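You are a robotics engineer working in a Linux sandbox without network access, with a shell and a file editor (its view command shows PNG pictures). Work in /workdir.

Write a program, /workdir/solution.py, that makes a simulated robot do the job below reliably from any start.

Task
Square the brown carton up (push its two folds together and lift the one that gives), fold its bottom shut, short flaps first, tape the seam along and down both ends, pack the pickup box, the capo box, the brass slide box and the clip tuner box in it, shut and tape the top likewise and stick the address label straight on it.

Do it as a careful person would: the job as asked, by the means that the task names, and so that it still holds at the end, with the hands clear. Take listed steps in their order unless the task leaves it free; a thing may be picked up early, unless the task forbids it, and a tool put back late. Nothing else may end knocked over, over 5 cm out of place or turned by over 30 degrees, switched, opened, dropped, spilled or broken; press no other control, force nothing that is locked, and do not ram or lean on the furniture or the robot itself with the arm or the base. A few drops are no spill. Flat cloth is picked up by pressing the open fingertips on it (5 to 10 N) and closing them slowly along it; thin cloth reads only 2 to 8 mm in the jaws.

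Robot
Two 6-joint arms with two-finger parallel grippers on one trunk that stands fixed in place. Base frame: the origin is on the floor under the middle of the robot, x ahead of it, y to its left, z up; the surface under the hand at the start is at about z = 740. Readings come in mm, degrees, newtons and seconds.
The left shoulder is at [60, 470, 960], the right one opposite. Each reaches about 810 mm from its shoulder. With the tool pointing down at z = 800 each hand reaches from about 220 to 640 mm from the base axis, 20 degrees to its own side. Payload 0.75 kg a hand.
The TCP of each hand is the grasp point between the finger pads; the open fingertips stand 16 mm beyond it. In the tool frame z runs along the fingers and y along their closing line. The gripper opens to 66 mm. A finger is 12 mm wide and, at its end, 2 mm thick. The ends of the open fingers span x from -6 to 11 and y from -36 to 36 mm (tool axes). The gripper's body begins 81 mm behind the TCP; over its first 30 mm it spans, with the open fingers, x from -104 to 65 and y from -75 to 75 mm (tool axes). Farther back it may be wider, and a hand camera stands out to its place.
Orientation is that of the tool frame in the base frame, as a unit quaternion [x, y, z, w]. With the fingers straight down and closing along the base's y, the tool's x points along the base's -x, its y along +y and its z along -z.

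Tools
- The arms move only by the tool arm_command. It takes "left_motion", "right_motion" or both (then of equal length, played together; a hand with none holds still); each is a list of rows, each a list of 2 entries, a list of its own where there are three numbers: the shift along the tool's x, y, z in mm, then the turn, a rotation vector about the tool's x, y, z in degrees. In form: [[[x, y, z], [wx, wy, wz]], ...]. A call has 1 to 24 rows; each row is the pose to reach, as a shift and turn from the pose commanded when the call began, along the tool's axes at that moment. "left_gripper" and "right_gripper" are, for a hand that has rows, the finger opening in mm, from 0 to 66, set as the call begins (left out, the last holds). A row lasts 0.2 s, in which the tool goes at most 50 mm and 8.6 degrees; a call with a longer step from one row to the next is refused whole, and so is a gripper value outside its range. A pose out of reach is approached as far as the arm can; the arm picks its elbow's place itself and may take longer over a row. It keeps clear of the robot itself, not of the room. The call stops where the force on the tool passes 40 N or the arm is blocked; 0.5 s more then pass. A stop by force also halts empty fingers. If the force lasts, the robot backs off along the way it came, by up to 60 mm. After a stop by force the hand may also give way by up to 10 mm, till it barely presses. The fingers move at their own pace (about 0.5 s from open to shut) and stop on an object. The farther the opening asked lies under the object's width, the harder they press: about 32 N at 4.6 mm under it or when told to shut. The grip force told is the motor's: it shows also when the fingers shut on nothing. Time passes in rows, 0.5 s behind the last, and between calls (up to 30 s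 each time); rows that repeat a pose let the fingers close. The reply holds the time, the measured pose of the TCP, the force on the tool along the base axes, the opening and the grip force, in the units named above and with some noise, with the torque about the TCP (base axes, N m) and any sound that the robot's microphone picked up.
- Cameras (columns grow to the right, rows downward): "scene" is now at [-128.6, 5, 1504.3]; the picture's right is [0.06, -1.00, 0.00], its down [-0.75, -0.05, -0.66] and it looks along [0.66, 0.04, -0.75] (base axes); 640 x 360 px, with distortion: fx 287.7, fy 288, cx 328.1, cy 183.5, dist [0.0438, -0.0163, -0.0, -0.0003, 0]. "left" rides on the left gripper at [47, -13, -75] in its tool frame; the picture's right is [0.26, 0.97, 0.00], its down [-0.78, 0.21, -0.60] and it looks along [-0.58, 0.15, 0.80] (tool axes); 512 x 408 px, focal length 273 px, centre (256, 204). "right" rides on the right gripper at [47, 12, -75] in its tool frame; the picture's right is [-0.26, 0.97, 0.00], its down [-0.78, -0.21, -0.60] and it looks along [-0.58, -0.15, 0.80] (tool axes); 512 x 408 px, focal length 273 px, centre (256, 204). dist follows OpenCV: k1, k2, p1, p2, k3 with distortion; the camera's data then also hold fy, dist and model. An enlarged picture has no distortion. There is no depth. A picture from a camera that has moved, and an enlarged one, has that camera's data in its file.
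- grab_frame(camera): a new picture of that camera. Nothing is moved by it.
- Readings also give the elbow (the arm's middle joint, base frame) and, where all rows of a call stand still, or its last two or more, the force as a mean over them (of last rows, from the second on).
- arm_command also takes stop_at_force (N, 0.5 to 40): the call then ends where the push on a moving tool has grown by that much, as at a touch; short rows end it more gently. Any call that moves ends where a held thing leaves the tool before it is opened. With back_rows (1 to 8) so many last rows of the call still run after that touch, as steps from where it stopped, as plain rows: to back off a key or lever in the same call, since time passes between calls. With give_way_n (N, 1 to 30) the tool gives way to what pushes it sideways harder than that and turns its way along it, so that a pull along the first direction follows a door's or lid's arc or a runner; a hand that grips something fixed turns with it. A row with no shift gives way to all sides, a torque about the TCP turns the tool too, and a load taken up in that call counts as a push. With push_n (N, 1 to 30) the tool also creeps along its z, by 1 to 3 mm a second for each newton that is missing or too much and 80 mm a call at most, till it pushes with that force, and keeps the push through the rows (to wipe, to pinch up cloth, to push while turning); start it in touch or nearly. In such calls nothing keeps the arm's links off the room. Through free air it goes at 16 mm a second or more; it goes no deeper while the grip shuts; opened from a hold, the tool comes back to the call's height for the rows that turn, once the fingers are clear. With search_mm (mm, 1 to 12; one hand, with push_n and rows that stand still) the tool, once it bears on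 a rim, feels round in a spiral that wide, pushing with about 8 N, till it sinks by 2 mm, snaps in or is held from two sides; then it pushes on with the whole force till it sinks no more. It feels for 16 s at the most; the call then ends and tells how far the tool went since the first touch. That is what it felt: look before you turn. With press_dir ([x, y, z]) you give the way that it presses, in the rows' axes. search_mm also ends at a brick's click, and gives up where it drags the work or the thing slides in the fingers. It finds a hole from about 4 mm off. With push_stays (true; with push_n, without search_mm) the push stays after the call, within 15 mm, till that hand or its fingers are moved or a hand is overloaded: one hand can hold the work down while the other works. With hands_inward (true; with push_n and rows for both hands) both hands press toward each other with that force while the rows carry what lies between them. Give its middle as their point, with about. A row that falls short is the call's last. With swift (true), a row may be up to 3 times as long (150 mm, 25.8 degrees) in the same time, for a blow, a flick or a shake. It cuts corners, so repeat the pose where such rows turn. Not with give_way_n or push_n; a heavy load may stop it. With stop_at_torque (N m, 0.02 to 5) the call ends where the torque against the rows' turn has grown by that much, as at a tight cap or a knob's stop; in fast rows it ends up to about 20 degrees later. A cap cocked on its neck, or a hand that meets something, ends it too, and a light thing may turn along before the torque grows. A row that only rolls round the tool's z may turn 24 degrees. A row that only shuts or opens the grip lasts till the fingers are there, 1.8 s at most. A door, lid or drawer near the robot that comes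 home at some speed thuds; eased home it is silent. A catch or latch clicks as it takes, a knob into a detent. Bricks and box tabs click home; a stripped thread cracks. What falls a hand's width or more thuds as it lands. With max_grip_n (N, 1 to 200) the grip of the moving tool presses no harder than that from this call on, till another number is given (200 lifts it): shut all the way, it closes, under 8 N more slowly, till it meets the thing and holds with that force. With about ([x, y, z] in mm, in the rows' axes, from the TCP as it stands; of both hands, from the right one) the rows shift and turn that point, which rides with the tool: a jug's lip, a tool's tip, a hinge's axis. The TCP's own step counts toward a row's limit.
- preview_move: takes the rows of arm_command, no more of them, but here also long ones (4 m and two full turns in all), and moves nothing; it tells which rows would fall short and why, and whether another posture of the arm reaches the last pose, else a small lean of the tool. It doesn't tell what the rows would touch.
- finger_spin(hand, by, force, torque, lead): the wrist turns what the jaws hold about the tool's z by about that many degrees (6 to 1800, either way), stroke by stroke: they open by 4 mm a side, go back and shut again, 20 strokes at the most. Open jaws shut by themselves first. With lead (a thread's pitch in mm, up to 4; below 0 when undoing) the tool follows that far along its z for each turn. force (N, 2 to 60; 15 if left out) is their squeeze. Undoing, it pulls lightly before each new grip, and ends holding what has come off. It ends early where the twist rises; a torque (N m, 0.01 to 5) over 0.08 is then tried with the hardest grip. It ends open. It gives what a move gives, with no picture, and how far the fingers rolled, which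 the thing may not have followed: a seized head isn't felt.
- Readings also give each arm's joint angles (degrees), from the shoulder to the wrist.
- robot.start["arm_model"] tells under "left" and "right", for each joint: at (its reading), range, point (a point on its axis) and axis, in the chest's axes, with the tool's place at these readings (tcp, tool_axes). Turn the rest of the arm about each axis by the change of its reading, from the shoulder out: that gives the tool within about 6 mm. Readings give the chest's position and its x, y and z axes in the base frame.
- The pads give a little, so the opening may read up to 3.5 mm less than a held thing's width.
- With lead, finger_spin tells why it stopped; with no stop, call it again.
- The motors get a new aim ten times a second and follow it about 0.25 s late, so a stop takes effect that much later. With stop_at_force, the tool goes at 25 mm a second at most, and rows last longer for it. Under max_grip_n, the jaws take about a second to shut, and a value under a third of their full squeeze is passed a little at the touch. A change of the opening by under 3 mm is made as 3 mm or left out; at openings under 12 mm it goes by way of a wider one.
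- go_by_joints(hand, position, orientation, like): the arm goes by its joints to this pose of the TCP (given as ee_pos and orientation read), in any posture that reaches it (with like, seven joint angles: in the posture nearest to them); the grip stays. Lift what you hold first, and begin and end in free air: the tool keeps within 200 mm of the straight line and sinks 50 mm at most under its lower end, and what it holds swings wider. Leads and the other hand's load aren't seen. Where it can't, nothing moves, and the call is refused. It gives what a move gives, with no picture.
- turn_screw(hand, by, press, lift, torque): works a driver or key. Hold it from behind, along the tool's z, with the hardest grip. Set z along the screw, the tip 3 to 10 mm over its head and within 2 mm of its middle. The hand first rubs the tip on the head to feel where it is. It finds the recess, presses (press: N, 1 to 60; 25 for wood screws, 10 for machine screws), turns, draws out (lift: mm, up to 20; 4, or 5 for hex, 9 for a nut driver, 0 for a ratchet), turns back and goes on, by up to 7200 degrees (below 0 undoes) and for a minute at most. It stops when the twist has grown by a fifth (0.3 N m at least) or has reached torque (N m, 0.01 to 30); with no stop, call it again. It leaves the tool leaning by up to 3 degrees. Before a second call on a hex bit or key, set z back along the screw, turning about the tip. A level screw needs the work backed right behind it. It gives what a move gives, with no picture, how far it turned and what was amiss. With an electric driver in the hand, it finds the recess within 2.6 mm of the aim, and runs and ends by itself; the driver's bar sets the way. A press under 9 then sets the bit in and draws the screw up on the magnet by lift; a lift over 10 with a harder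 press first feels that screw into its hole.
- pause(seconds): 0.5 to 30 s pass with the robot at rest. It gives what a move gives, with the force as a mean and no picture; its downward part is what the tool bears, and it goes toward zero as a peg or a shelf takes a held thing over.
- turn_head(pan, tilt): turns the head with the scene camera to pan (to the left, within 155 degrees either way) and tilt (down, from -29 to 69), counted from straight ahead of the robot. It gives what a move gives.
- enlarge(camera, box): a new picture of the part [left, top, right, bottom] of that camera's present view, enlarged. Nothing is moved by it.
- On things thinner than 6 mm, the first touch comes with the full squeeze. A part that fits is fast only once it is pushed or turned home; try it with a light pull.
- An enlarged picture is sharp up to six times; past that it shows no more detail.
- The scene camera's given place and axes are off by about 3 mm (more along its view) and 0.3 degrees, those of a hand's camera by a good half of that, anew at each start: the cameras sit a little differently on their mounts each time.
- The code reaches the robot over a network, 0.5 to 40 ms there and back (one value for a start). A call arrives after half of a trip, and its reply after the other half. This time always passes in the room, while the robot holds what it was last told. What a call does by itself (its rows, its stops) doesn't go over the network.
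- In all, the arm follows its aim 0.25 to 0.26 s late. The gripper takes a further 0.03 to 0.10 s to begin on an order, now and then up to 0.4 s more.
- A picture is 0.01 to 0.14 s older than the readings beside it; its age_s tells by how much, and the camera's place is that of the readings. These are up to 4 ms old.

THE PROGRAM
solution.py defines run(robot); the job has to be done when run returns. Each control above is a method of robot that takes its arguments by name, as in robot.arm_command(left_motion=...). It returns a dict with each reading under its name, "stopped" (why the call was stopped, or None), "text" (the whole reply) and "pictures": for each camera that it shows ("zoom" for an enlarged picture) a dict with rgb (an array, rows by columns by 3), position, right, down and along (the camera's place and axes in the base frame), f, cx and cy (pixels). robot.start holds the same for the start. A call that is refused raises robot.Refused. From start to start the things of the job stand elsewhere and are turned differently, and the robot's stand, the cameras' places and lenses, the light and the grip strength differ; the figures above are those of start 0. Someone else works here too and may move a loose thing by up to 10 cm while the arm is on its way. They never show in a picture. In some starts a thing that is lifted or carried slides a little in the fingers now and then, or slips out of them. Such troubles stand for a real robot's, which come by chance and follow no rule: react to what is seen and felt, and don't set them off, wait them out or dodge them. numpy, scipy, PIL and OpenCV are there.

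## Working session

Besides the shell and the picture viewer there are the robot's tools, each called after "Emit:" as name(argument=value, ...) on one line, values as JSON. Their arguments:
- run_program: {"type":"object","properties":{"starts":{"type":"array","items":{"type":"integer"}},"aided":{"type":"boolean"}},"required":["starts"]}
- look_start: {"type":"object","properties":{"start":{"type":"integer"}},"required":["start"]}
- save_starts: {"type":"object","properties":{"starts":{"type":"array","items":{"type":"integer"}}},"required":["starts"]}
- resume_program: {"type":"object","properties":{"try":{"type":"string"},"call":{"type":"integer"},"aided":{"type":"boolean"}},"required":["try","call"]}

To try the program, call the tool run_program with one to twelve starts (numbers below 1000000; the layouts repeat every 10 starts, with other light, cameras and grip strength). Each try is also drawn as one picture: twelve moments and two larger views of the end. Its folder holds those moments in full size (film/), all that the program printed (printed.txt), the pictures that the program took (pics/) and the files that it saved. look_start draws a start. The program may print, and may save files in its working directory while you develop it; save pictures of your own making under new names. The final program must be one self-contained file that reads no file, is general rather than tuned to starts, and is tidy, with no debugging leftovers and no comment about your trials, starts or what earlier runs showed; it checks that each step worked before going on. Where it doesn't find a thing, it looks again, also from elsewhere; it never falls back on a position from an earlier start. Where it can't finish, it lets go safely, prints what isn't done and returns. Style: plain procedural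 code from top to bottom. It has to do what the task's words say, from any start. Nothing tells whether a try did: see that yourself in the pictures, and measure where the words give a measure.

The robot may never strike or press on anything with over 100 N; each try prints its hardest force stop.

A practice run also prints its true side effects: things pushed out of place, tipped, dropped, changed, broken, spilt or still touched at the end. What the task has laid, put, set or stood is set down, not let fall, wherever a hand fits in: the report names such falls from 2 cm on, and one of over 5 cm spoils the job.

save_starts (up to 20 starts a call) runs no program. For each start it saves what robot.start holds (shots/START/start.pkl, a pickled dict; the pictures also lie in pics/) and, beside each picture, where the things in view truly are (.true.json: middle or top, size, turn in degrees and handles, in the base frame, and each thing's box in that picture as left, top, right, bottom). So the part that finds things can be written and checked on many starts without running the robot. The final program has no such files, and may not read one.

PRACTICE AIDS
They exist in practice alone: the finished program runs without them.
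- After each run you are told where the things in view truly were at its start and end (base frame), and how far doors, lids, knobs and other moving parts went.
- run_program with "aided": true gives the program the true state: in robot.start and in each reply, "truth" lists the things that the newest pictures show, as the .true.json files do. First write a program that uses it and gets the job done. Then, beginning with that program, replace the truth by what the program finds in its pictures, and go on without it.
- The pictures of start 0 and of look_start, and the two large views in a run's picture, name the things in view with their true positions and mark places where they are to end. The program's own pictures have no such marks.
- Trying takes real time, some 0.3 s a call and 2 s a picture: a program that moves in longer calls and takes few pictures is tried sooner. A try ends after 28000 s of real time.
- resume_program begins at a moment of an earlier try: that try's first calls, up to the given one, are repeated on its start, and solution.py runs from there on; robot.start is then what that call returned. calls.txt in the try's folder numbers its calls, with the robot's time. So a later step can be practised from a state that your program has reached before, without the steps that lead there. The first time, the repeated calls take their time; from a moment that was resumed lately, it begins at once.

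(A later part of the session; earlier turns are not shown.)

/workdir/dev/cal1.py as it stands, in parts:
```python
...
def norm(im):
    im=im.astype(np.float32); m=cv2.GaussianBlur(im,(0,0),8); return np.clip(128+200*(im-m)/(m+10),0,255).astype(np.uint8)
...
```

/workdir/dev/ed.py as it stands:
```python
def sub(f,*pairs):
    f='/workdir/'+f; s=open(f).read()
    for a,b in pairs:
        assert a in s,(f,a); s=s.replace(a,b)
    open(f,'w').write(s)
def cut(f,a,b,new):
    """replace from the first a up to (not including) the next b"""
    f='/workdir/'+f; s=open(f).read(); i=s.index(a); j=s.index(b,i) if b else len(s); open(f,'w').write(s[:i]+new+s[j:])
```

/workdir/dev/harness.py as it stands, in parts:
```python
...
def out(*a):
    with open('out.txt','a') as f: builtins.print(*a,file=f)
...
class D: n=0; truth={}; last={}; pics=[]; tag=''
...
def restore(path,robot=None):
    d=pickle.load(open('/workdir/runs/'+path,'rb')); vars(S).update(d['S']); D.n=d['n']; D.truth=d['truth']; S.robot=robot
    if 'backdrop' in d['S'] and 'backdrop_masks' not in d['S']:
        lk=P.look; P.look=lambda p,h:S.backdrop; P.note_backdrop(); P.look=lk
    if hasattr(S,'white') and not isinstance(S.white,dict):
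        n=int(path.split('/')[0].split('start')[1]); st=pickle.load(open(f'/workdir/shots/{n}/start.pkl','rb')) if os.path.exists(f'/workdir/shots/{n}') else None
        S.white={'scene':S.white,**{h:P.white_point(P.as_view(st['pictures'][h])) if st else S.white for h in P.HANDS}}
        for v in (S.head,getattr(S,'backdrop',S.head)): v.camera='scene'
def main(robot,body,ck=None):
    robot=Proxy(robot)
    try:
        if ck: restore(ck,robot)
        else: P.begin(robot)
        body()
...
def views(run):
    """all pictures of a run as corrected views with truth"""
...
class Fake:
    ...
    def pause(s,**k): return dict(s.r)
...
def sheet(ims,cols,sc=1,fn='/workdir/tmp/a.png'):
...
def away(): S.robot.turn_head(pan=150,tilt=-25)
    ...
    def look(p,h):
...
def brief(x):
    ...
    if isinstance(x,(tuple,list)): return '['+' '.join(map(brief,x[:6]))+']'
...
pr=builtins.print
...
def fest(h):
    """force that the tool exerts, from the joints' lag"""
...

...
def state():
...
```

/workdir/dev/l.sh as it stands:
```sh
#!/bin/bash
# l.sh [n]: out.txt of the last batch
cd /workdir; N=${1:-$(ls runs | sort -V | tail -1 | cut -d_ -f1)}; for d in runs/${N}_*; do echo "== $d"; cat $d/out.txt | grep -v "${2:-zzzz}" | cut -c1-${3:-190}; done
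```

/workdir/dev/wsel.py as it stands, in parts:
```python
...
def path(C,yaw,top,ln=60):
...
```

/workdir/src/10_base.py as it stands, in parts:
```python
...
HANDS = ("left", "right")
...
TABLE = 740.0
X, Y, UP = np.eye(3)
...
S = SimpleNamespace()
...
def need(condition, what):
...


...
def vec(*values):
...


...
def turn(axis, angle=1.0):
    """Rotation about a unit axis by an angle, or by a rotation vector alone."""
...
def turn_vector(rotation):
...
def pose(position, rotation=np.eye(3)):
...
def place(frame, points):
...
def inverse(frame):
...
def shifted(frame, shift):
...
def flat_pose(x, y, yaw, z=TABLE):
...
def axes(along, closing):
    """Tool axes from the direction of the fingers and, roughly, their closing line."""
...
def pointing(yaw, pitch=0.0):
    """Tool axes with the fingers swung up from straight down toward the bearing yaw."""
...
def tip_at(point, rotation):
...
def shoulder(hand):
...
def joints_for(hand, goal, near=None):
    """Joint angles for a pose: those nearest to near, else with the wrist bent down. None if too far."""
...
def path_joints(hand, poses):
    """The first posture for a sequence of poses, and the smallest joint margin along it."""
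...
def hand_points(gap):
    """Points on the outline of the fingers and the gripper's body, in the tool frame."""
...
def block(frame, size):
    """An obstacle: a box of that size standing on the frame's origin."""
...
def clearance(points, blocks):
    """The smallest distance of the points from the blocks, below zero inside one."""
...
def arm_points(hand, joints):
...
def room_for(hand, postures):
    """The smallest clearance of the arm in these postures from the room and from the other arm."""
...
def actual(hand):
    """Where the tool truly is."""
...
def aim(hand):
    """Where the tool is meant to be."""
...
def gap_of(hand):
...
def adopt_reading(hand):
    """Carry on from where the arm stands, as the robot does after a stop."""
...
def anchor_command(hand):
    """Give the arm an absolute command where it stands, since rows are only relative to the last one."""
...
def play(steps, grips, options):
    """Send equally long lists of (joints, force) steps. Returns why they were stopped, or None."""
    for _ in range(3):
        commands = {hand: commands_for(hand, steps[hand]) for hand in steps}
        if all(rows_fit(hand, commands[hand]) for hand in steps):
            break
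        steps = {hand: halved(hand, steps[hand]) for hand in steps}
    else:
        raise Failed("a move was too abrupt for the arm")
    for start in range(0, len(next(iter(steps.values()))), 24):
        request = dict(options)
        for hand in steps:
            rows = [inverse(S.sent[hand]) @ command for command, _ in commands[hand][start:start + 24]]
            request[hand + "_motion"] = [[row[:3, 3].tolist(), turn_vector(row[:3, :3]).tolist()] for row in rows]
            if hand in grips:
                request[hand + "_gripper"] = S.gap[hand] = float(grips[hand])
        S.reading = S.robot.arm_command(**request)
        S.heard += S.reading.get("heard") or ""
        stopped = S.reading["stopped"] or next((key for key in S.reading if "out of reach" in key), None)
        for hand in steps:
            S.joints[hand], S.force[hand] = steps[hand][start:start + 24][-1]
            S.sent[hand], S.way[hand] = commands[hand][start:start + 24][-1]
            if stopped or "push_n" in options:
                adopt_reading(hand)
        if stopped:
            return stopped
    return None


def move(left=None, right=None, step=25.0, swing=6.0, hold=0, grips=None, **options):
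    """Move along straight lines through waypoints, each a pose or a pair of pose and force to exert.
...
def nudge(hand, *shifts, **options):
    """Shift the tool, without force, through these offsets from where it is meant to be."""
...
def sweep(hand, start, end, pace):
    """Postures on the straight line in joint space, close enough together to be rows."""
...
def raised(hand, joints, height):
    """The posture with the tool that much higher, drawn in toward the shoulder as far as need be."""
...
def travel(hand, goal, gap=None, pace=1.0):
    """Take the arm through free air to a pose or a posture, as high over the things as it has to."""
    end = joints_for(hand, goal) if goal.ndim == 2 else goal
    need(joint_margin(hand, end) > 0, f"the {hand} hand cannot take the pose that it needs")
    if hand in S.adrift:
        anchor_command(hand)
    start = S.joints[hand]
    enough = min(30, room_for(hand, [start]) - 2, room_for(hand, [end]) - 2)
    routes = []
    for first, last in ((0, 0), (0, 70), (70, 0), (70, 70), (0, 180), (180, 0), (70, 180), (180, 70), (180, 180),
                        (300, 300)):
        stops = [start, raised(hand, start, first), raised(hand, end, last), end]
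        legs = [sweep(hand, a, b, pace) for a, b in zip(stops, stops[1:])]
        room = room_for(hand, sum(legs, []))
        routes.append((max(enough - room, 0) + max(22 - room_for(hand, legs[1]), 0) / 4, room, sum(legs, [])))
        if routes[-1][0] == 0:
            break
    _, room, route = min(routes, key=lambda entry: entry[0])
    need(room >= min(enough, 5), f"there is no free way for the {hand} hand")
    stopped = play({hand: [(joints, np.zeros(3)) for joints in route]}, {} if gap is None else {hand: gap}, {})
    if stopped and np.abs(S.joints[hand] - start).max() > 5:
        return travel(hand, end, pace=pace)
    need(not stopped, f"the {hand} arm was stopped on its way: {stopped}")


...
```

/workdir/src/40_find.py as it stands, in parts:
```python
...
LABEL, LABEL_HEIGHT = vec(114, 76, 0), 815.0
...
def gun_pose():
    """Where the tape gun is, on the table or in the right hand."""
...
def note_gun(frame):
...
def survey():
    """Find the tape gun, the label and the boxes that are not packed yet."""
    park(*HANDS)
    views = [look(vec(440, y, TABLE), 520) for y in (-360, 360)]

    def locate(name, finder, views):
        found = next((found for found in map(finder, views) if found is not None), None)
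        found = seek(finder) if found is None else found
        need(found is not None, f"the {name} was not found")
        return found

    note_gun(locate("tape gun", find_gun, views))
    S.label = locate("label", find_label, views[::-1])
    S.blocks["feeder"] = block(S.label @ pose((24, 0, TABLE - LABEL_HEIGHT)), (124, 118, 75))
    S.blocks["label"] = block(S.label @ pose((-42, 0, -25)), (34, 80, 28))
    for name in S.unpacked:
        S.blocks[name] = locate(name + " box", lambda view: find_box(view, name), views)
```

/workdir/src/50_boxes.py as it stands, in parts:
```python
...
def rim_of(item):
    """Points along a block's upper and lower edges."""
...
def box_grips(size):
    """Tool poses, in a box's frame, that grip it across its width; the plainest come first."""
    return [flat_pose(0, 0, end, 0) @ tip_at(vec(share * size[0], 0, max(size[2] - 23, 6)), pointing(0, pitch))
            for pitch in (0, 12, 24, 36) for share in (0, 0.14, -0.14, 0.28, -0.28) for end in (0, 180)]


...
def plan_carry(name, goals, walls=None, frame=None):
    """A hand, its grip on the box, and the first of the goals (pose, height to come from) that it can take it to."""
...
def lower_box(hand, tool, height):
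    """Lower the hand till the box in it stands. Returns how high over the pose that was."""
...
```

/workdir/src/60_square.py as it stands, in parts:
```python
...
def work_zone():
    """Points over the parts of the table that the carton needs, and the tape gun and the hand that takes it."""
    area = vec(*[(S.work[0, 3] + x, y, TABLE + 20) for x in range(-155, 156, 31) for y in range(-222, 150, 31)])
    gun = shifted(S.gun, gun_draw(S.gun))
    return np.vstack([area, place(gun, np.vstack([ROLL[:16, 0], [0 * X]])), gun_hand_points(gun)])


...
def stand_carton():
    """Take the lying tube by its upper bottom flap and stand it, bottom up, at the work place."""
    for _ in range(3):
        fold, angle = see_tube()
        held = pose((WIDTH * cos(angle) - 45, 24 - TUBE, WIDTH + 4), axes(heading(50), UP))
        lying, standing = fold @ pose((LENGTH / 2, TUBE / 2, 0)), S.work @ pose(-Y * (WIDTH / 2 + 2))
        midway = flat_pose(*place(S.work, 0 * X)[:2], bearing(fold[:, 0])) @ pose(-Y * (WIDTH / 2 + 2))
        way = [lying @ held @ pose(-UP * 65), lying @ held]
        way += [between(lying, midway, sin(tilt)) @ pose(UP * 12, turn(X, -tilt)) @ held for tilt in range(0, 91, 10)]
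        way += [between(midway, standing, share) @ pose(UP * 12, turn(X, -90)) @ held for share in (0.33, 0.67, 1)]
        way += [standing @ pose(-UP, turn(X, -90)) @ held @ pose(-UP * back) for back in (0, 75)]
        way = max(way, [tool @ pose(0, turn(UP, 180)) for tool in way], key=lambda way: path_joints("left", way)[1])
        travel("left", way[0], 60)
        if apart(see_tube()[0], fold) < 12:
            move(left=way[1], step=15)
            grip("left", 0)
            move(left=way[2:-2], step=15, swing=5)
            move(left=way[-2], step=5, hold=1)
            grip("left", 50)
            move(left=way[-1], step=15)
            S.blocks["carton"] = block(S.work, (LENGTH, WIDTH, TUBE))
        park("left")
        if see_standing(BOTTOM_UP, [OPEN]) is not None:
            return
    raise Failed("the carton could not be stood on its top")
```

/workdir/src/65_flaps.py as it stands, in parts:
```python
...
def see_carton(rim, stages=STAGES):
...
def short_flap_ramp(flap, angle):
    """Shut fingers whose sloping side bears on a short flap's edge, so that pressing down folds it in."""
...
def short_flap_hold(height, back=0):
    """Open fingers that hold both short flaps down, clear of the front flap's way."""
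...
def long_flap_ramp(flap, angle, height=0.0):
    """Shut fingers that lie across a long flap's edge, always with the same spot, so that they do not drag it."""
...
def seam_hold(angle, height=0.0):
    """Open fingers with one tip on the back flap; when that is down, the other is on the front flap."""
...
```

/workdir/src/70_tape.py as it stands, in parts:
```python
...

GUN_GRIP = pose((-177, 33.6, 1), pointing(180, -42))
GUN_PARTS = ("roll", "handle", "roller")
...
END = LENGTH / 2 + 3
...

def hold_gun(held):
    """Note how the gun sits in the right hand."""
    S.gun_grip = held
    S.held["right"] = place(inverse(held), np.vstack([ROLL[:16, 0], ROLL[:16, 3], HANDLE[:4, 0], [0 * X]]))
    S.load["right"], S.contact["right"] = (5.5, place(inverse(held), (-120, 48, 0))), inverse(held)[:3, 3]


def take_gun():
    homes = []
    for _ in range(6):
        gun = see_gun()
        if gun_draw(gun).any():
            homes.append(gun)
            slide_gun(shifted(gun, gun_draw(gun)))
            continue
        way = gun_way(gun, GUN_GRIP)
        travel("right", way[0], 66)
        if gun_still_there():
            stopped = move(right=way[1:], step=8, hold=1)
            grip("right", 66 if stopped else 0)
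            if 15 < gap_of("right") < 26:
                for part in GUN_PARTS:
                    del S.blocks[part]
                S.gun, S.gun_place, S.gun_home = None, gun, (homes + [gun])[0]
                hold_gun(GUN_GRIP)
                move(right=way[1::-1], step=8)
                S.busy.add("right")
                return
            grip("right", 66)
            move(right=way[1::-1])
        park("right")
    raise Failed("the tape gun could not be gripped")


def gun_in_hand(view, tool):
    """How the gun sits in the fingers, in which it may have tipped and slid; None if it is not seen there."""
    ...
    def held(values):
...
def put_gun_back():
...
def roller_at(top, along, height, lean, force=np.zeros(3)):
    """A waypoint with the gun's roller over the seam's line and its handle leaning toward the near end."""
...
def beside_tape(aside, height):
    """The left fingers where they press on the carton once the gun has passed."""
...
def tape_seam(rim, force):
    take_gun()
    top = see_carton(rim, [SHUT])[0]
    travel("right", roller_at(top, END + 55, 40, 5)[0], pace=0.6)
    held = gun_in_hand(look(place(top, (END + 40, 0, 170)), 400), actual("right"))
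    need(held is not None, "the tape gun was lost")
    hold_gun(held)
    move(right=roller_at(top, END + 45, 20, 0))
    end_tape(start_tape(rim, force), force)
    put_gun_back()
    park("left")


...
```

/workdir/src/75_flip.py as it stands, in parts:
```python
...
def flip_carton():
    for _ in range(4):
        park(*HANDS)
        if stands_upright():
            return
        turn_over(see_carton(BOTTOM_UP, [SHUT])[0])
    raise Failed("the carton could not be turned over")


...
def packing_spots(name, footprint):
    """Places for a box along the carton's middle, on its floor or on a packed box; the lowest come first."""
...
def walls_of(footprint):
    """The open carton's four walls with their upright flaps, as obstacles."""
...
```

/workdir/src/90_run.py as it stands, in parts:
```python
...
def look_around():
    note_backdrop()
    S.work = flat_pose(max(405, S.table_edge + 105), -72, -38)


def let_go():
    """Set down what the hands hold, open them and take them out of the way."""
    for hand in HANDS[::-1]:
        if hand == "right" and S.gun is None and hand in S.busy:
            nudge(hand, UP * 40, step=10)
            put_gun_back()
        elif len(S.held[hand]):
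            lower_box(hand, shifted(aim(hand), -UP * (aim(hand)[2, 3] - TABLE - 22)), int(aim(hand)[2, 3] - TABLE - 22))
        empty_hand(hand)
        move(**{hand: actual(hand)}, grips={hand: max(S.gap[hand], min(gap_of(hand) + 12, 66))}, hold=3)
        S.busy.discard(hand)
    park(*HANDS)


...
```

```bash
cd /workdir; python3 - <<'E'
import sys; sys.path.insert(0,'dev')
from harness import *
from prog import *
ims=[]
for run,a,b,sel in (('110_start125',538,680,None),('110_start127',585,640,None)):
    V=[v for v in views(run) if a<=v.n<=b]
    for v in V:
        g=v.truth.get('red tape gun',{}); D.last=v.truth; pr(run[-3:],v.n,v.kind,g.get('centre'),g.get('yaw'),g.get('tilt'),state()[-22:])
E
```

```text
125 539 zoom None None None  @[454  14] -38.0
125 542 zoom [521.0, -358.0, 769.0] 8.0 0  @[0 0] None
125 546 zoom [526.0, -353.0, 769.0] 6.0 0 btf=87 @[0 0] None
125 551 zoom [526.0, -353.0, 769.0] 6.0 0 =84 ftf=85 @[0 0] None
125 562 zoom [518.0, -323.0, 769.0] -1.0 0 =81 ftf=83 @[0 0] None
125 570 zoom None None None  @[454  14] -38.0
125 578 zoom None None None =76 ftf=79 @[0 0] None
125 581 zoom [518.0, -323.0, 769.0] -1.0 0 =76 ftf=79 @[0 0] None
125 585 zoom [524.0, -324.0, 849.0] -1.0 12 =76 ftf=80 @[0 0] None
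125 588 zoom [578.0, -184.0, 1030.0] -34.0 90 =76 ftf=80 @[0 0] None
125 590 zoom [580.0, -184.0, 1003.0] -148.0 90 =76 ftf=80 @[0 0] None
125 595 zoom [500.0, -124.0, 1011.0] -35.0 91 =82 ftf=83 @[0 0] None
125 618 zoom None None None  @[448  29] -34.0
125 620 zoom None None None  @[448  29] -34.0
125 621 zoom None None None  @[448  29] -34.0
125 624 zoom None None None  @[448  29] -34.0
125 632 zoom None None None  @[0 0] None
125 635 zoom [524.0, -325.0, 769.0] -2.0 0  @[0 0] None
125 639 zoom [530.0, -326.0, 849.0] -1.0 12  @[0 0] None
125 642 zoom [583.0, -156.0, 1029.0] -23.0 91  @[0 0] None
125 644 zoom [588.0, -162.0, 1005.0] -9.0 90  @[0 0] None
125 649 zoom [499.0, -106.0, 1010.0] -32.0 90  @[393  71] -31.0
125 674 zoom None None None  @[0 0] None
125 677 zoom None None None  @[428  51] -31.0
125 678 zoom None None None  @[428  51] -31.0
127 586 zoom None None None  @[0 0] None
127 589 zoom [427.0, -352.0, 769.0] 9.0 0  @[0 0] None
127 593 zoom [432.0, -351.0, 843.0] 8.0 1  @[0 0] None
127 598 zoom None None None tf=85 @[450   8] -39.0
127 609 zoom None None None =83 btf=82 @[0 0] None
127 610 zoom None None None =83 btf=82 @[0 0] None
127 611 zoom None None None =83 btf=82 @[0 0] None
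127 612 zoom None None None =83 btf=82 @[0 0] None
127 614 right None None None =82 btf=82 @[0 0] None
127 617 right None None None tf=82 @[450   8] -39.0
127 623 zoom None None None  @[450   8] -39.0
127 631 zoom None None None tf=78 @[450  11] -39.0
127 632 zoom None None None tf=78 @[450  11] -39.0
127 633 zoom None None None tf=78 @[450  11] -39.0
127 634 zoom None None None tf=78 @[450  11] -39.0
127 636 right None None None =78 btf=78 @[0 0] None
127 639 right None None None =78 btf=78 @[0 0] None
```

```bash
cd /workdir; python3 - <<'E'
import sys; sys.path.insert(0,'dev')
from harness import *
from prog import *
A={v.n:v for v in views('110_start125')}; B={v.n:v for v in views('110_start127')}
sheet([A[588].rgb,A[595].rgb,A[621].rgb,A[678].rgb,B[593].rgb,B[598].rgb,B[609].rgb,B[614].rgb[24:384],cv2.imread('runs/110_start127/film/'+sorted(os.listdir('runs/110_start127/film'))[-1])[...,::-1]],3,.68)
E
```

```text
(no output)
```

View /workdir/tmp/a.png

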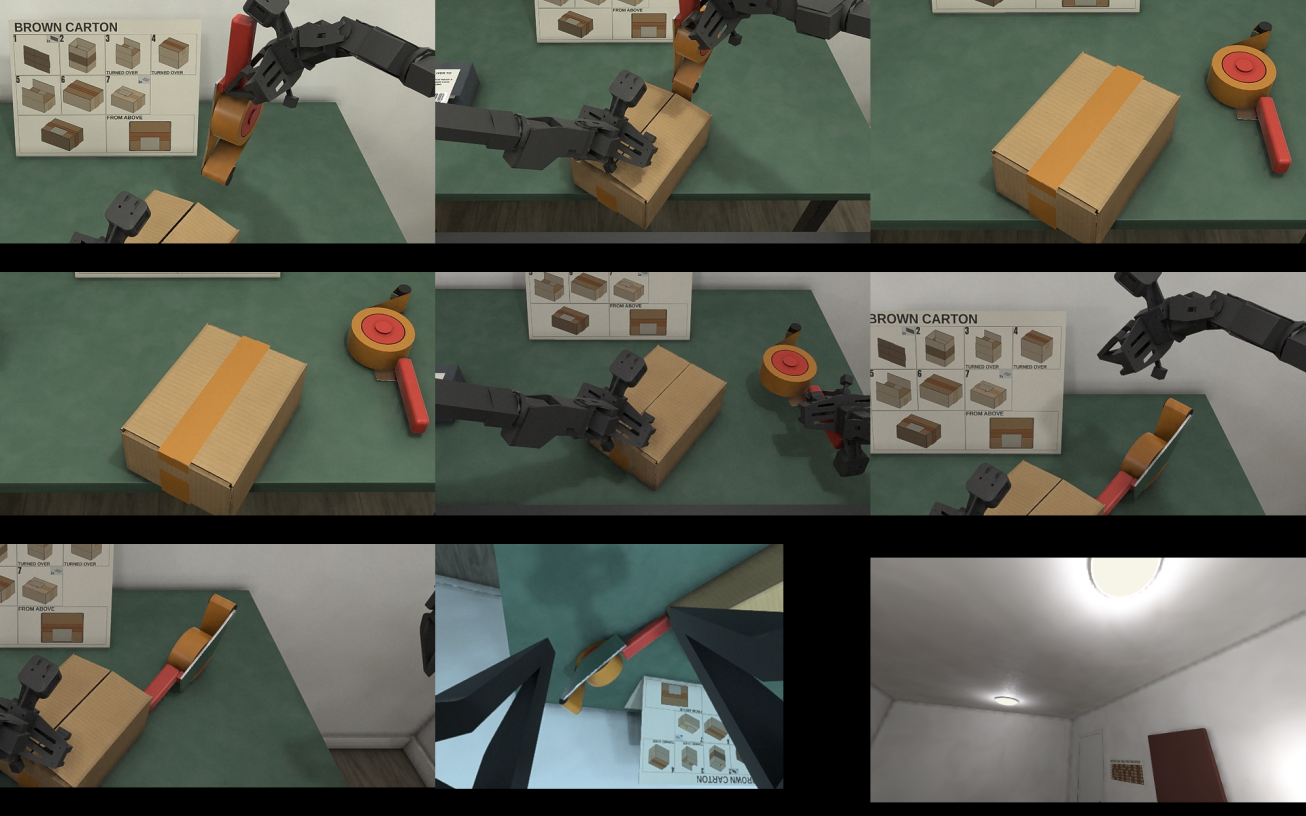

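```bash
cd /workdir; cat > tmp/reach.py <<'E'
import sys; sys.path.insert(0,'/workdir/dev')
from harness import *
from prog import *
for f in sorted(glob.glob('runs/110_*/ck_*_end_tape.pkl'),key=lambda f:(f.split('/')[1],int(f.split('ck_')[1].split('_')[0]))):
    restore(f[5:]); b=S.blocks['carton']; rim=187 if b[1][2]>150 else 103; top=b[0]@pose(UP*rim)
    def reach(*s): T=inverse(S.base['right'])@roller_at(top,*s)[0]; return round(603-np.linalg.norm(place(T,-WRIST*UP)-shoulder('right')))
    g=inverse(GUN_GRIP)@S.gun_grip
    pr(f.split('/')[1][-3:],D.n,rim,brief(top),'tip',turn_vector(g[:3,:3]).round()[1],g[:3,3].round(),[reach(*s) for s in ((-WALL,0,58),(-WALL-4,-14,62),(-WALL-10,-14,62),(-WALL-22,-14,62),(-WALL,-48,62),(-WALL-35,-48,35))])
E
python3 tmp/reach.py
```

```text
122 241 187 (388,-66,927|-42.0) tip 2.0 [-2. -0. -2.] [19, 15, 11, 2, 25, 50]
122 299 187 (396,-78,927|-37.7) tip -0.0 [-1. -0. -2.] [68, 65, 61, 53, 75, 95]
122 574 103 (397,-59,843|-38.2) tip -0.0 [-1.  0. -3.] [66, 58, 53, 45, 62, 99]
123 295 187 (390,-67,927|-40.2) tip -0.0 [ 1.  0. -1.] [43, 40, 35, 27, 49, 72]
123 531 103 (393,-63,843|-38.4) tip 1.0 [ 2. -0. -1.] [67, 59, 54, 45, 63, 100]
124 267 187 (387,-71,927|-40.7) tip 13.0 [-5. -0. -4.] [-9, -13, -17, -26, -3, 22]
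124 317 187 (385,-68,927|-40.4) tip 16.0 [ 7. -0. -0.] [-9, -13, -17, -26, -3, 20]
124 367 187 (385,-69,927|-40.4) tip 7.0 [-1. -0. -2.] [15, 11, 7, -2, 21, 45]
124 608 103 (396,-64,843|-38.6) tip 16.0 [ 8. -1.  2.] [21, 13, 9, 0, 18, 55]
125 300 187 (400,-66,927|-37.8) tip 3.0 [-6.  0. -4.] [41, 38, 34, 26, 48, 68]
125 597 103 (374,-30,843|-35.0) tip 0.0 [-1.  0.  1.] [54, 46, 41, 33, 50, 87]
125 651 103 (348,-8,843|-31.1) tip 1.0 [-2. -0. -0.] [49, 41, 37, 28, 46, 82]
125 708 103 (328,10,843|-26.1) tip 1.0 [-1. -0.  1.] [62, 54, 50, 42, 59, 93]
126 264 187 (394,-67,927|-40.0) tip 0.0 [ 0.  0. -5.] [43, 40, 36, 27, 50, 72]
126 499 103 (396,-60,843|-38.4) tip 0.0 [ 0. -0. -4.] [65, 57, 52, 44, 62, 99]
127 301 187 (401,-77,927|-40.3) tip 14.0 [-1.  0.  1.] [0, -3, -8, -16, 7, 28]
127 349 187 (400,-77,927|-39.9) tip 14.0 [0. 0. 3.] [4, 1, -3, -12, 11, 32]
128 283 187 (397,-63,927|-40.5) tip 0.0 [ 0.  0. -4.] [40, 36, 32, 23, 46, 67]
129 298 187 (402,-71,927|-38.9) tip 1.0 [ 1.  0. -4.] [49, 46, 42, 33, 56, 76]
129 537 103 (394,-62,843|-39.1) tip 1.0 [ 1. -0. -3.] [55, 47, 43, 34, 52, 90]
132 241 187 (394,-67,927|-39.6) tip 1.0 [-3.  0. -1.] [39, 35, 31, 22, 45, 67]
132 530 103 (396,-57,843|-37.8) tip 1.0 [-3.  0.  0.] [59, 50, 46, 37, 55, 92]
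138 300 187 (389,-66,927|-41.2) tip 4.0 [-1.  1.  1.] [21, 17, 13, 4, 27, 50]
138 553 103 (396,-59,843|-38.1) tip 3.0 [-3.  0.  3.] [56, 48, 43, 35, 52, 89]
```

```bash
cd /workdir; cat > tmp/scan.py <<'E'
import sys; sys.path.insert(0,'/workdir/dev')
from harness import *
from prog import *
restore('110_start126/ck_264_end_tape.pkl')
for h in HANDS: S.base[h]=np.eye(4); S.offset[h]=np.zeros(6)
def groups(rim,tip,pitch=42):
    S.gun_grip=pose((-177,33.6,1),pointing(180,-pitch))@pose(0,turn(Y,tip)); I=np.eye(4)
    R=lambda *s:roller_at(I,*s)[0]
    G={'sR':('right',[shifted(short_flap_ramp(RIGHT,0),vec(0,-40,70))]+[short_flap_ramp(RIGHT,a) for a in (0,40,80,120)]),
    'sL':('right',[shifted(short_flap_ramp(LEFT,0),vec(0,-40,70))]+[short_flap_ramp(LEFT,a) for a in (0,40,80,120)]),
    'lF':('right',[long_flap_ramp(FRONT,0,45)]+[long_flap_ramp(FRONT,a) for a in (0,30,60,93)]),
    'lB':('left',[long_flap_ramp(BACK,0,45)]+[long_flap_ramp(BACK,a) for a in (0,30,60,93)]),
    'sh':('left',[short_flap_hold(*w) for w in ((160,60),(105,25),(35,0),(0,0),(170,120))]),
    'seam':('left',[seam_hold(30,55),seam_hold(90),tip_at(vec(-60,140,45),pointing(-10,30)),beside_tape(80,35),beside_tape(0,0)]),
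    'far':('right',[R(*s) for s in ((END+55,40,5),(END+45,20,0),(WALL+25,-35,-15),(WALL,-55,-15),(END-16,OVER+4,15))]),
    'near':('right',[R(*s) for s in ((70,OVER,22),(-50,OVER,28),(-END,OVER,48),(-WALL,0,58),(-WALL-10,-14,62),(-WALL,-48,62),(-WALL,-48,20),(-WALL-35,-48,35))])}
    return G
def show(x,y,yaw,pitch=42):
    s=f'{x},{y},{yaw},p{pitch}: '
    for rim in (187,103):
        top=flat_pose(x,y,yaw,TABLE+rim); s+=' || '
        for tip in (0,15):
            for k,(h,ps) in groups(rim,tip,pitch).items():
                if tip and k not in('far','near'): continue
                ps=[top@p for p in ps]; m=path_joints(h,ps)[1]; r=min(603-np.linalg.norm(place(p,-WRIST*UP)-shoulder(h)) for p in ps)
                s+=f'{k}{r:.0f}/{m:.0f} ' if r<60 or m<12 else ''
    pr(s)
if __name__=='__main__':
    for a in ((392,-67,-40),(392,-67,-37),(392,-67,-34),(392,-85,-37),(410,-67,-37),(425,-72,-37),(425,-72,-34),(392,-67,-37,34),(392,-67,-40,34),(425,-72,-37,34),(392,-67,-37,26)): show(*a)
E
python3 tmp/scan.py
```

```text
392,-67,-40,p42:  || sh31/22 seam51/23 near35/10 far32/30 near-16/-99  || sh42/17 near48/10 near-2/-99 
392,-67,-37,p42:  || sh29/22 near55/9 far23/25 near4/8  || sh40/16 near69/9 near18/10 
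392,-67,-34,p42:  || sh26/21 near75/8 far15/19 near23/9  || sh38/14 near89/8 far48/33 near38/9 
392,-85,-37,p42:  || sh13/16 seam54/28 near72/9 far30/29 near21/10  || sh24/12 near86/9 near36/10 
410,-67,-37,p42:  || sh20/19 seam50/26 far57/36 near57/11 far10/15 near6/11  || sh32/14 near71/11 far46/32 near20/12 
425,-72,-37,p42:  || sh9/14 seam35/26 far48/36 far1/5 near12/13  || sh20/10 seam52/18 far34/29 near27/13 
425,-72,-34,p42:  || sh7/11 seam48/28 far35/32 near84/12 far-11/-99 near32/12  || sh18/9 near98/12 far20/23 near48/12 
392,-67,-37,p34:  || sh29/22 near83/9 far49/39 near31/10  || sh40/16 far130/8 near95/8 near45/10 
392,-67,-40,p34:  || sh31/22 seam51/23 near63/10 far58/43 near11/11  || sh42/17 far146/7 near75/10 near25/11 
425,-72,-37,p34:  || sh9/14 seam35/26 far26/27 near40/13  || sh20/10 seam52/18 far100/10 near104/6 far58/31 near54/13 
392,-67,-37,p26:  || sh29/22 near110/8 near59/9  || sh40/16 far149/2 near121/2 near72/9 
```

```bash
cd /workdir; cat > solution.py <<'E'
import sys; sys.path.insert(0,'/workdir/dev')
from harness import *
from prog import *
def run(robot):
    def body():
        out('L',lag('left'),fest('left'))
        take_gun(); out(S.reading['text'][:300]); out('L',lag('left'),fest('left'),gap_of('right'))
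        for k in range(3):
            S.reading=S.robot.pause(seconds=4); out('L',lag('left'),fest('left'))
        nudge('right',UP*5); out('L',lag('left'))
        anchor_command('right'); out('L',lag('left'))
        S.reading=S.robot.pause(seconds=4); out('L',lag('left'),fest('left'))
        move(left=shifted(aim('left'),UP*120)); out('L free',lag('left'))
    main(robot,body,'110_start125/ck_538_take_gun.pkl'); away()
E
```

```text
(no output)
```

Emit:
resume_program(try="110_start125", call=538, aided=true)

```text
start 125: the program ran to its end; ended at 1237 s after 15 calls; force stops 0; side effects: none; picture: runs/111_start125/film.png
truly, at the start (base frame, mm): brown carton middle [490.0, 135.0, 742.0], turned -90.0 degrees; pickup box middle [515.0, 320.0, 758.0], turned -2.0 degrees; brown carton inside top [445.0, 135.0, 828.0], turned -90.0 degrees; capo box middle [515.0, -218.0, 753.0], turned 2.0 degrees; brass slide box middle [379.0, 356.0, 757.0], turned -10.0 degrees; clip tuner box middle [390.0, -225.0, 755.0], turned 4.0 degrees; address label middle [525.0, 440.0, 815.0], turned -90.0 degrees; brown carton back bottom flap middle [396.0, -35.0, 752.0], turned to 0.0 degrees (shut 90.0, open 0.0); brown carton front bottom flap middle [396.0, 135.0, 742.0], turned to 0.0 degrees (shut 90.0, open 0.0); brown carton back wall middle [490.0, -35.0, 752.0], turned to 178.0 degrees (shut 90.0, open 0.0); brown carton left bottom flap middle [400.0, 170.0, 749.0], turned to 0.0 degrees (shut 90.0, open 0.0); label feeder middle [551.0, 440.0, 777.0], turned -90.0 degrees; brown carton left wall middle [490.0, 170.0, 749.0], turned to 2.0 degrees (shut 90.0, open 0.0); brown carton back top flap middle [584.0, -35.0, 752.0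], turned to 0.0 degrees (shut 90.0, open 0.0); brown carton left top flap middle [580.0, 170.0, 749.0], turned to 0.0 degrees (shut 90.0, open 0.0); brown carton front top flap middle [584.0, 135.0, 742.0], turned to 0.0 degrees (shut 90.0, open 0.0)
truly, at the end (base frame, mm): brown carton middle [454.0, 14.0, 792.0], turned -38.0 degrees; pickup box middle [359.0, -25.0, 765.0], turned -38.0 degrees; brass slide box middle [437.0, -83.0, 764.0], turned 142.0 degrees; address label middle [525.0, 440.0, 815.0], turned -90.0 degrees; red tape gun middle [519.0, -369.0, 769.0], turned 3.0 degrees; brown carton back top flap middle [369.0, -97.0, 869.0], turned to 52.3 degrees (shut 90.0, open 0.0); brown carton front top flap middle [433.0, -13.0, 869.0], turned to 52.3 degrees (shut 90.0, open 0.0); brown carton left top flap middle [339.0, -6.0, 841.0], turned to 87.8 degrees (shut 90.0, open 0.0); brown carton left wall middle [305.0, 20.0, 792.0], turned to 89.5 degrees (shut 90.0, open 0.0); brown carton right top flap middle [463.0, -103.0, 841.0], turned to 87.8 degrees (shut 90.0, open 0.0); brown carton back wall middle [348.0, -124.0, 792.0], turned to 90.5 degrees (shut 90.0, open 0.0); brown carton right wall middle [497.0, -129.0, 792.0], turned to 89.5 degrees (shut 90.0, open 0.0); brown carton left bottom flap middle [339.0, -6.0, 745.0], turned to 89.7 degrees (shut 90.0, open 0.0); brown carton back bottom flap middle [375.0, -89.0, 742.0], turned to 90.0 degrees (shut 90.0, open 0.0); brown carton front bottom flap middle [428.0, -20.0, 742.0], turned to 90.0 degrees (shut 90.0, open 0.0)
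truly, parts that move: brown carton back bottom flap turns from 90 (shut) to 0 (open) degrees: 0 at the start, -1.8 to 90.3 on the way, 90 at the end; brown carton front bottom flap turns from 90 (shut) to 0 (open) degrees: 0 at the start, 0 to 90.3 on the way, 90 at the end; brown carton back wall turns from 90 (shut) to 0 (open) degrees: 178 at the start, 45 to 178 on the way, 90.5 at the end; brown carton left bottom flap turns from 90 (shut) to 0 (open) degrees: 0 at the start, 0 to 120.8 on the way, 89.7 at the end; brown carton left wall turns from 90 (shut) to 0 (open) degrees: 2 at the start, 2 to 135 on the way, 89.5 at the end; brown carton back top flap turns from 90 (shut) to 0 (open) degrees: 0 at the start, -2.4 to 90.3 on the way, 52.3 at the end; brown carton left top flap turns from 90 (shut) to 0 (open) degrees: 0 at the start, 0 to 106.1 on the way, 87.8 at the end; brown carton front top flap turns from 90 (shut) to 0 (open) degrees: 0 at the start, -2.5 to 90.3 on the way, 52.3 at the end
```

```bash
cd /workdir; dev/l.sh "" zzzz 330
```

```text
== runs/111_start125
L [-0.3 -3.   5.3] [ -2.3   3.  -15.7]
  [545] STOP stopped in row 8 (right hand): the held thing left the tool
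time_s: 1213.2
left_ee_pos: [348.9, -18.8, 868.3]
left_orientation: [0.294, 0.869, -0.131, 0.377]
left_force: [0.2, -0.8, 4.9]
left_ft_torque: [0.02, 0.0, 0.07]
left_finger_gap: 56.2
left_gripper_force: 0.2
left_joint angles: [66.5, 29.6, 0.0, 98.8, -68.7, 22.1, 88.0]
left_elbow: [140.0, 285.9, 1191
L [-0.1 -3.9  7.5] [ -1.9   2.4 -17.8] 0.0
L [ 0.3 -4.7  9.7] [ -3.2   4.4 -17.7]
L [ 0.4 -5.3 10.7] [ -3.2   4.4 -18.5]
L [ 0.4 -5.6 11.3] [ -3.2   4.4 -18.5]
L [ 0.4 -5.6 11.4]
L [ 0.4 -5.7 11.5]
L [ 0.7 -6.  12.1] [ -3.2   4.4 -19.2]
L free [-0.5 -3.4 29.7]
```

```bash
cd /workdir; python3 - <<'E'
import sys; sys.path.insert(0,'dev')
from ed import *
sub('src/10_base.py',('''            if stopped or "push_n" in options:
                adopt_reading(hand)
''','''        for hand in HANDS if S.reading["stopped"] else steps if stopped or "push_n" in options else ():
            adopt_reading(hand)
'''))
sub('src/70_tape.py',('pointing(180, -42)','pointing(180, -35)'))
sub('src/90_run.py',('-72, -38)','-72, -36)'))
from harness import *
from prog import *
restore('110_start128/ck_399_carry_box.pkl'); name='brass slide'
fp=S.blocks['carton'][0]; hand,held,goal,h=plan_carry(name,packing_spots(name,fp),walls_of(fp)); f,size=S.blocks[name]
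pr(hand,brief(f),held,brief(goal),h)
S.held[hand]=place(inverse(held), rim_of(block(np.eye(4), size))); del S.blocks[name]; S.gap[hand]=0
q=joints_for(hand,shifted(f@held,UP*50)); e=joints_for(hand,shifted(goal@held,UP*h)); pr(q,e,room_for(hand,[q]),room_for(hand,[e]))
for first,last in ((0,0),(70,70),(180,70),(180,180),(300,300)):
    st=[q,raised(hand,q,first),raised(hand,e,last),e]; legs=[sweep(hand,a,b,.7) for a,b in zip(st,st[1:])]
    pr(first,last,st[1],st[2],[{k:round(c) for k,b in S.blocks.items() if (c:=clearance(np.vstack([arm_points(hand,j) for j in l]),[b]))<20} for l in legs])
E
```

```text
left (281,401,740|27.9) [[-0.9  0.   0.4  3.6]
 [ 0.   1.   0.   0. ]
 [-0.4  0.  -0.9 25.6]
 [ 0.   0.   0.   1. ]] (393,-43,773|-100.7) 170
[ 33.9  -3.1 154.8 -52.4  26.3 109. ] [ 51.1  46.9  37.7  18.9  80.1 -50.2] 1.1368683772161603e-13 11.999999999999545
0 0 [ 33.9  -3.1 154.8 -52.4  26.3 109. ] [ 51.1  46.9  37.7  18.9  80.1 -50.2] [{'feeder': 17, 'label': 0}, {'feeder': -10, 'label': -8, 'carton': -53}, {'carton': 12}]
70 70 [ 33.8 -19.2 149.6 -31.2  42.6  83.6] [ 51.   35.6  44.6  18.7  84.3 -48.9] [{'feeder': 12, 'label': -5}, {}, {'carton': 12}]
180 70 [ 33.5 -31.4 134.6 -22.4  66.9  68.5] [ 51.   35.6  44.6  18.7  84.3 -48.9] [{'feeder': 4, 'label': -7}, {}, {'carton': 12}]
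180 180 [ 33.5 -31.4 134.6 -22.4  66.9  68.5] [ 50.8  26.9  37.4  18.9  99.4 -44. ] [{'feeder': 4, 'label': -7}, {}, {'carton': 12}]
300 300 [ 33.2 -31.9 111.8 -20.4  88.5  59.6] [ 50.3  13.9  30.6  21.4 118.2 -37.1] [{'feeder': -1, 'label': -7}, {}, {'carton': 12}]
```

```bash
cd /workdir; python3 - <<'E'
import sys; sys.path.insert(0,'dev')
from ed import *
cut('src/10_base.py','''    for first, last in ((0, 0), (0, 70)''','''        if routes[-1][0] == 0''','''    for first, last in ((0, 0), (0, 2), (2, 0), (2, 2), (0, 5), (5, 0), (2, 5), (5, 2), (5, 5), (8, 8)):
        stops = [raised(hand, start, 36 * k) for k in range(first + 1)]
        stops += [raised(hand, end, 36 * k) for k in range(last, -1, -1)]
        legs = [sweep(hand, a, b, pace) for a, b in zip(stops, stops[1:])]
        room = room_for(hand, sum(legs, []))
        routes.append((max(enough - room, 0) + max(22 - room_for(hand, legs[first]), 0) / 4, room, sum(legs, [])))
''')
sub('src/40_find.py',('block(S.label @ pose((-42, 0, -25)), (34, 80, 28))','block(S.label @ pose((-42, 0, TABLE - LABEL_HEIGHT)), (34, 80, 78))'))
sub('src/90_run.py',('''            lower_box(hand, shifted(aim(hand), -UP * (aim(hand)[2, 3] - TABLE - 22)), int(aim(hand)[2, 3] - TABLE - 22))
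''','''            height = int(place(aim(hand), S.held[hand])[:, 2].min() - TABLE)
            lower_box(hand, shifted(aim(hand), -UP * height), height)
'''))
from harness import *
from prog import *
restore('110_start132/ck_375_step6.pkl'); name='brass slide'; f,size=S.blocks[name]; pr(brief(f),D.truth['brass slide box']['centre'],brief(S.leaflet))
others={k:b for k,b in S.blocks.items() if k!=name}
for pitch in (12,24,36,48):
  for share in (0,.14,.28,-.14,-.28):
    held=flat_pose(0,0,0 if f[0,0]>0 else 180,0)@tip_at(vec(share*size[0],0,11),pointing(0,pitch)); T=f@held
    pts=np.vstack([place(shifted(T,UP*z),hand_points(46)) for z in range(0,61,20)])
    pr(pitch,share,round(path_joints('left',[shifted(T,UP*60),T])[1]),{k:round(c) for k,b in others.items() if (c:=clearance(pts,[b]))<15},end=' | ')
  pr()
fp=S.blocks['carton'][0]; pr(plan_carry(name,packing_spots(name,fp),walls_of(fp)), [brief(g) for g,h in packing_spots(name,fp)])
E
```

```text
(673,146,740|6.0) [680.0, 151.0, 757.0] (640,-108,740|-17.3)
12 0 -99 {'table': 9} | 12 0.14 -99 {'table': 9} | 12 0.28 -99 {'table': 9} | 12 -0.14 -99 {'table': 9} | 12 -0.28 -99 {'table': 9} | 
24 0 -99 {'table': 7} | 24 0.14 -99 {'table': 7} | 24 0.28 -99 {'table': 7} | 24 -0.14 -99 {'table': 7} | 24 -0.28 -99 {'table': 7} | 
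36 0 0 {'table': 6, 'carton': 10} | 36 0.14 -5 {'table': 6} | 36 0.28 -99 {'table': 6} | 36 -0.14 3 {'table': 6, 'carton': 2} | 36 -0.28 5 {'table': 6, 'carton': -1} | 
48 0 4 {'table': 4, 'carton': -4} | 48 0.14 2 {'table': 4, 'carton': -1} | 48 0.28 0 {'table': 4, 'carton': 2} | 48 -0.14 6 {'table': 4, 'carton': -7} | 48 -0.28 8 {'table': 4, 'carton': -10} | 
None ['(397,-45,773|-101.0)', '(396,-54,773|-101.0)', '(415,43,783|-101.0)', '(416,52,783|-101.0)', '(411,24,783|-101.0)']
```

```bash
cd /workdir; python3 - <<'E'
import sys; sys.path.insert(0,'dev')
from ed import *
sub('src/60_square.py',('for x in range(-155, 156, 31) for y in range(-222, 150, 31)','for x in range(-155, 311, 31) for y in range(-222, 182, 31)'),
('''    """Points over the parts of the table that the carton needs, and the tape gun and the hand that takes it."""''','''    """Points over the table where the carton will stand or bar the way, and at the tape gun and the hand on it."""'''))
sub('src/50_boxes.py',('for pitch in (0, 12, 24, 36) for','for pitch in range(0, 49, 12) for'))
sub('src/90_run.py',('''        if hand == "right" and S.gun is None and hand in S.busy:
            nudge(hand, UP * 40, step=10)
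            put_gun_back()
        elif len(S.held[hand]):
''','''        if hand == "right" and S.gun is None:
            if holds_gun():
                nudge(hand, UP * 40, step=10)
                put_gun_back()
            else:
                note_gun(S.gun_place)
        elif len(S.held[hand]):
'''),('''        for _ in range(3):
            S.blocked''','''        for _ in range(4):
            S.blocked'''))
sub('src/70_tape.py',('''            if 15 < gap_of("right") < 26:''','''            if holds_gun():'''),
('''def hold_gun(held):''','''def holds_gun():
    return 15 < gap_of("right") < 27


def hold_gun(held):'''),
('''                S.busy.add("right")
                return
''','''                S.busy.add("right")
                return need(holds_gun(), "the tape gun slipped out of the fingers")
'''),
('''    travel("right", roller_at(top, END + 55, 40, 5)[0], pace=0.6)
''','''    travel("right", roller_at(top, END + 55, 40, 5)[0], pace=0.6)
    need(holds_gun(), "the tape gun slipped out of the fingers")
'''))
E
cat > solution.py <<'E'
import sys; sys.path.insert(0,'/workdir/dev')
from harness import *
from prog import *
def run(robot):
    def body():
        take_gun(); top=see_carton(UPRIGHT,[SHUT])[0]
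        travel("right", roller_at(top, END + 55, 40, 5)[0], pace=0.6)
        D.tag='peek'; out(brief(gun_in_hand(look(place(top, (END + 40, 0, 170)), 400), actual("right"))))
        for s in ((0,0,0),):
            q=joints_for('right',pose((420,-330,1000),pointing(0)))
            travel('right',pose((400,-360,1000),axes(vec(-.57,0,-.82)*vec(-1,1,1),Y)@turn(UP,180)),pace=.6)
            for k in range(3):
                look(gun_pose()[:3,3]-X*60,260); move(right=pose(aim('right')[:3,3],turn(X,-45)@aim('right')[:3,:3]))
    main(robot,body,'110_start126/ck_479_take_gun.pkl'); away()
E
python3 - <<'E'
import sys; sys.path.insert(0,'/workdir/dev')
from harness import *
from prog import *
B={v.n:v for v in views('110_start127')}; A={v.n:v for v in views('110_start125')}
c=lambda im,x,y,w,h,k:cv2.resize(im[y:y+h,x:x+w],None,fx=k,fy=k,interpolation=cv2.INTER_CUBIC)
sheet([c(B[614].rgb,160,80,240,200,2.2),c(B[598].rgb,300,160,240,200,2.2),c(A[621].rgb,440,20,200,240,1.83),c(A[588].rgb,220,20,200,260,1.69)],4,.62)
E
```

```text
(no output)
```

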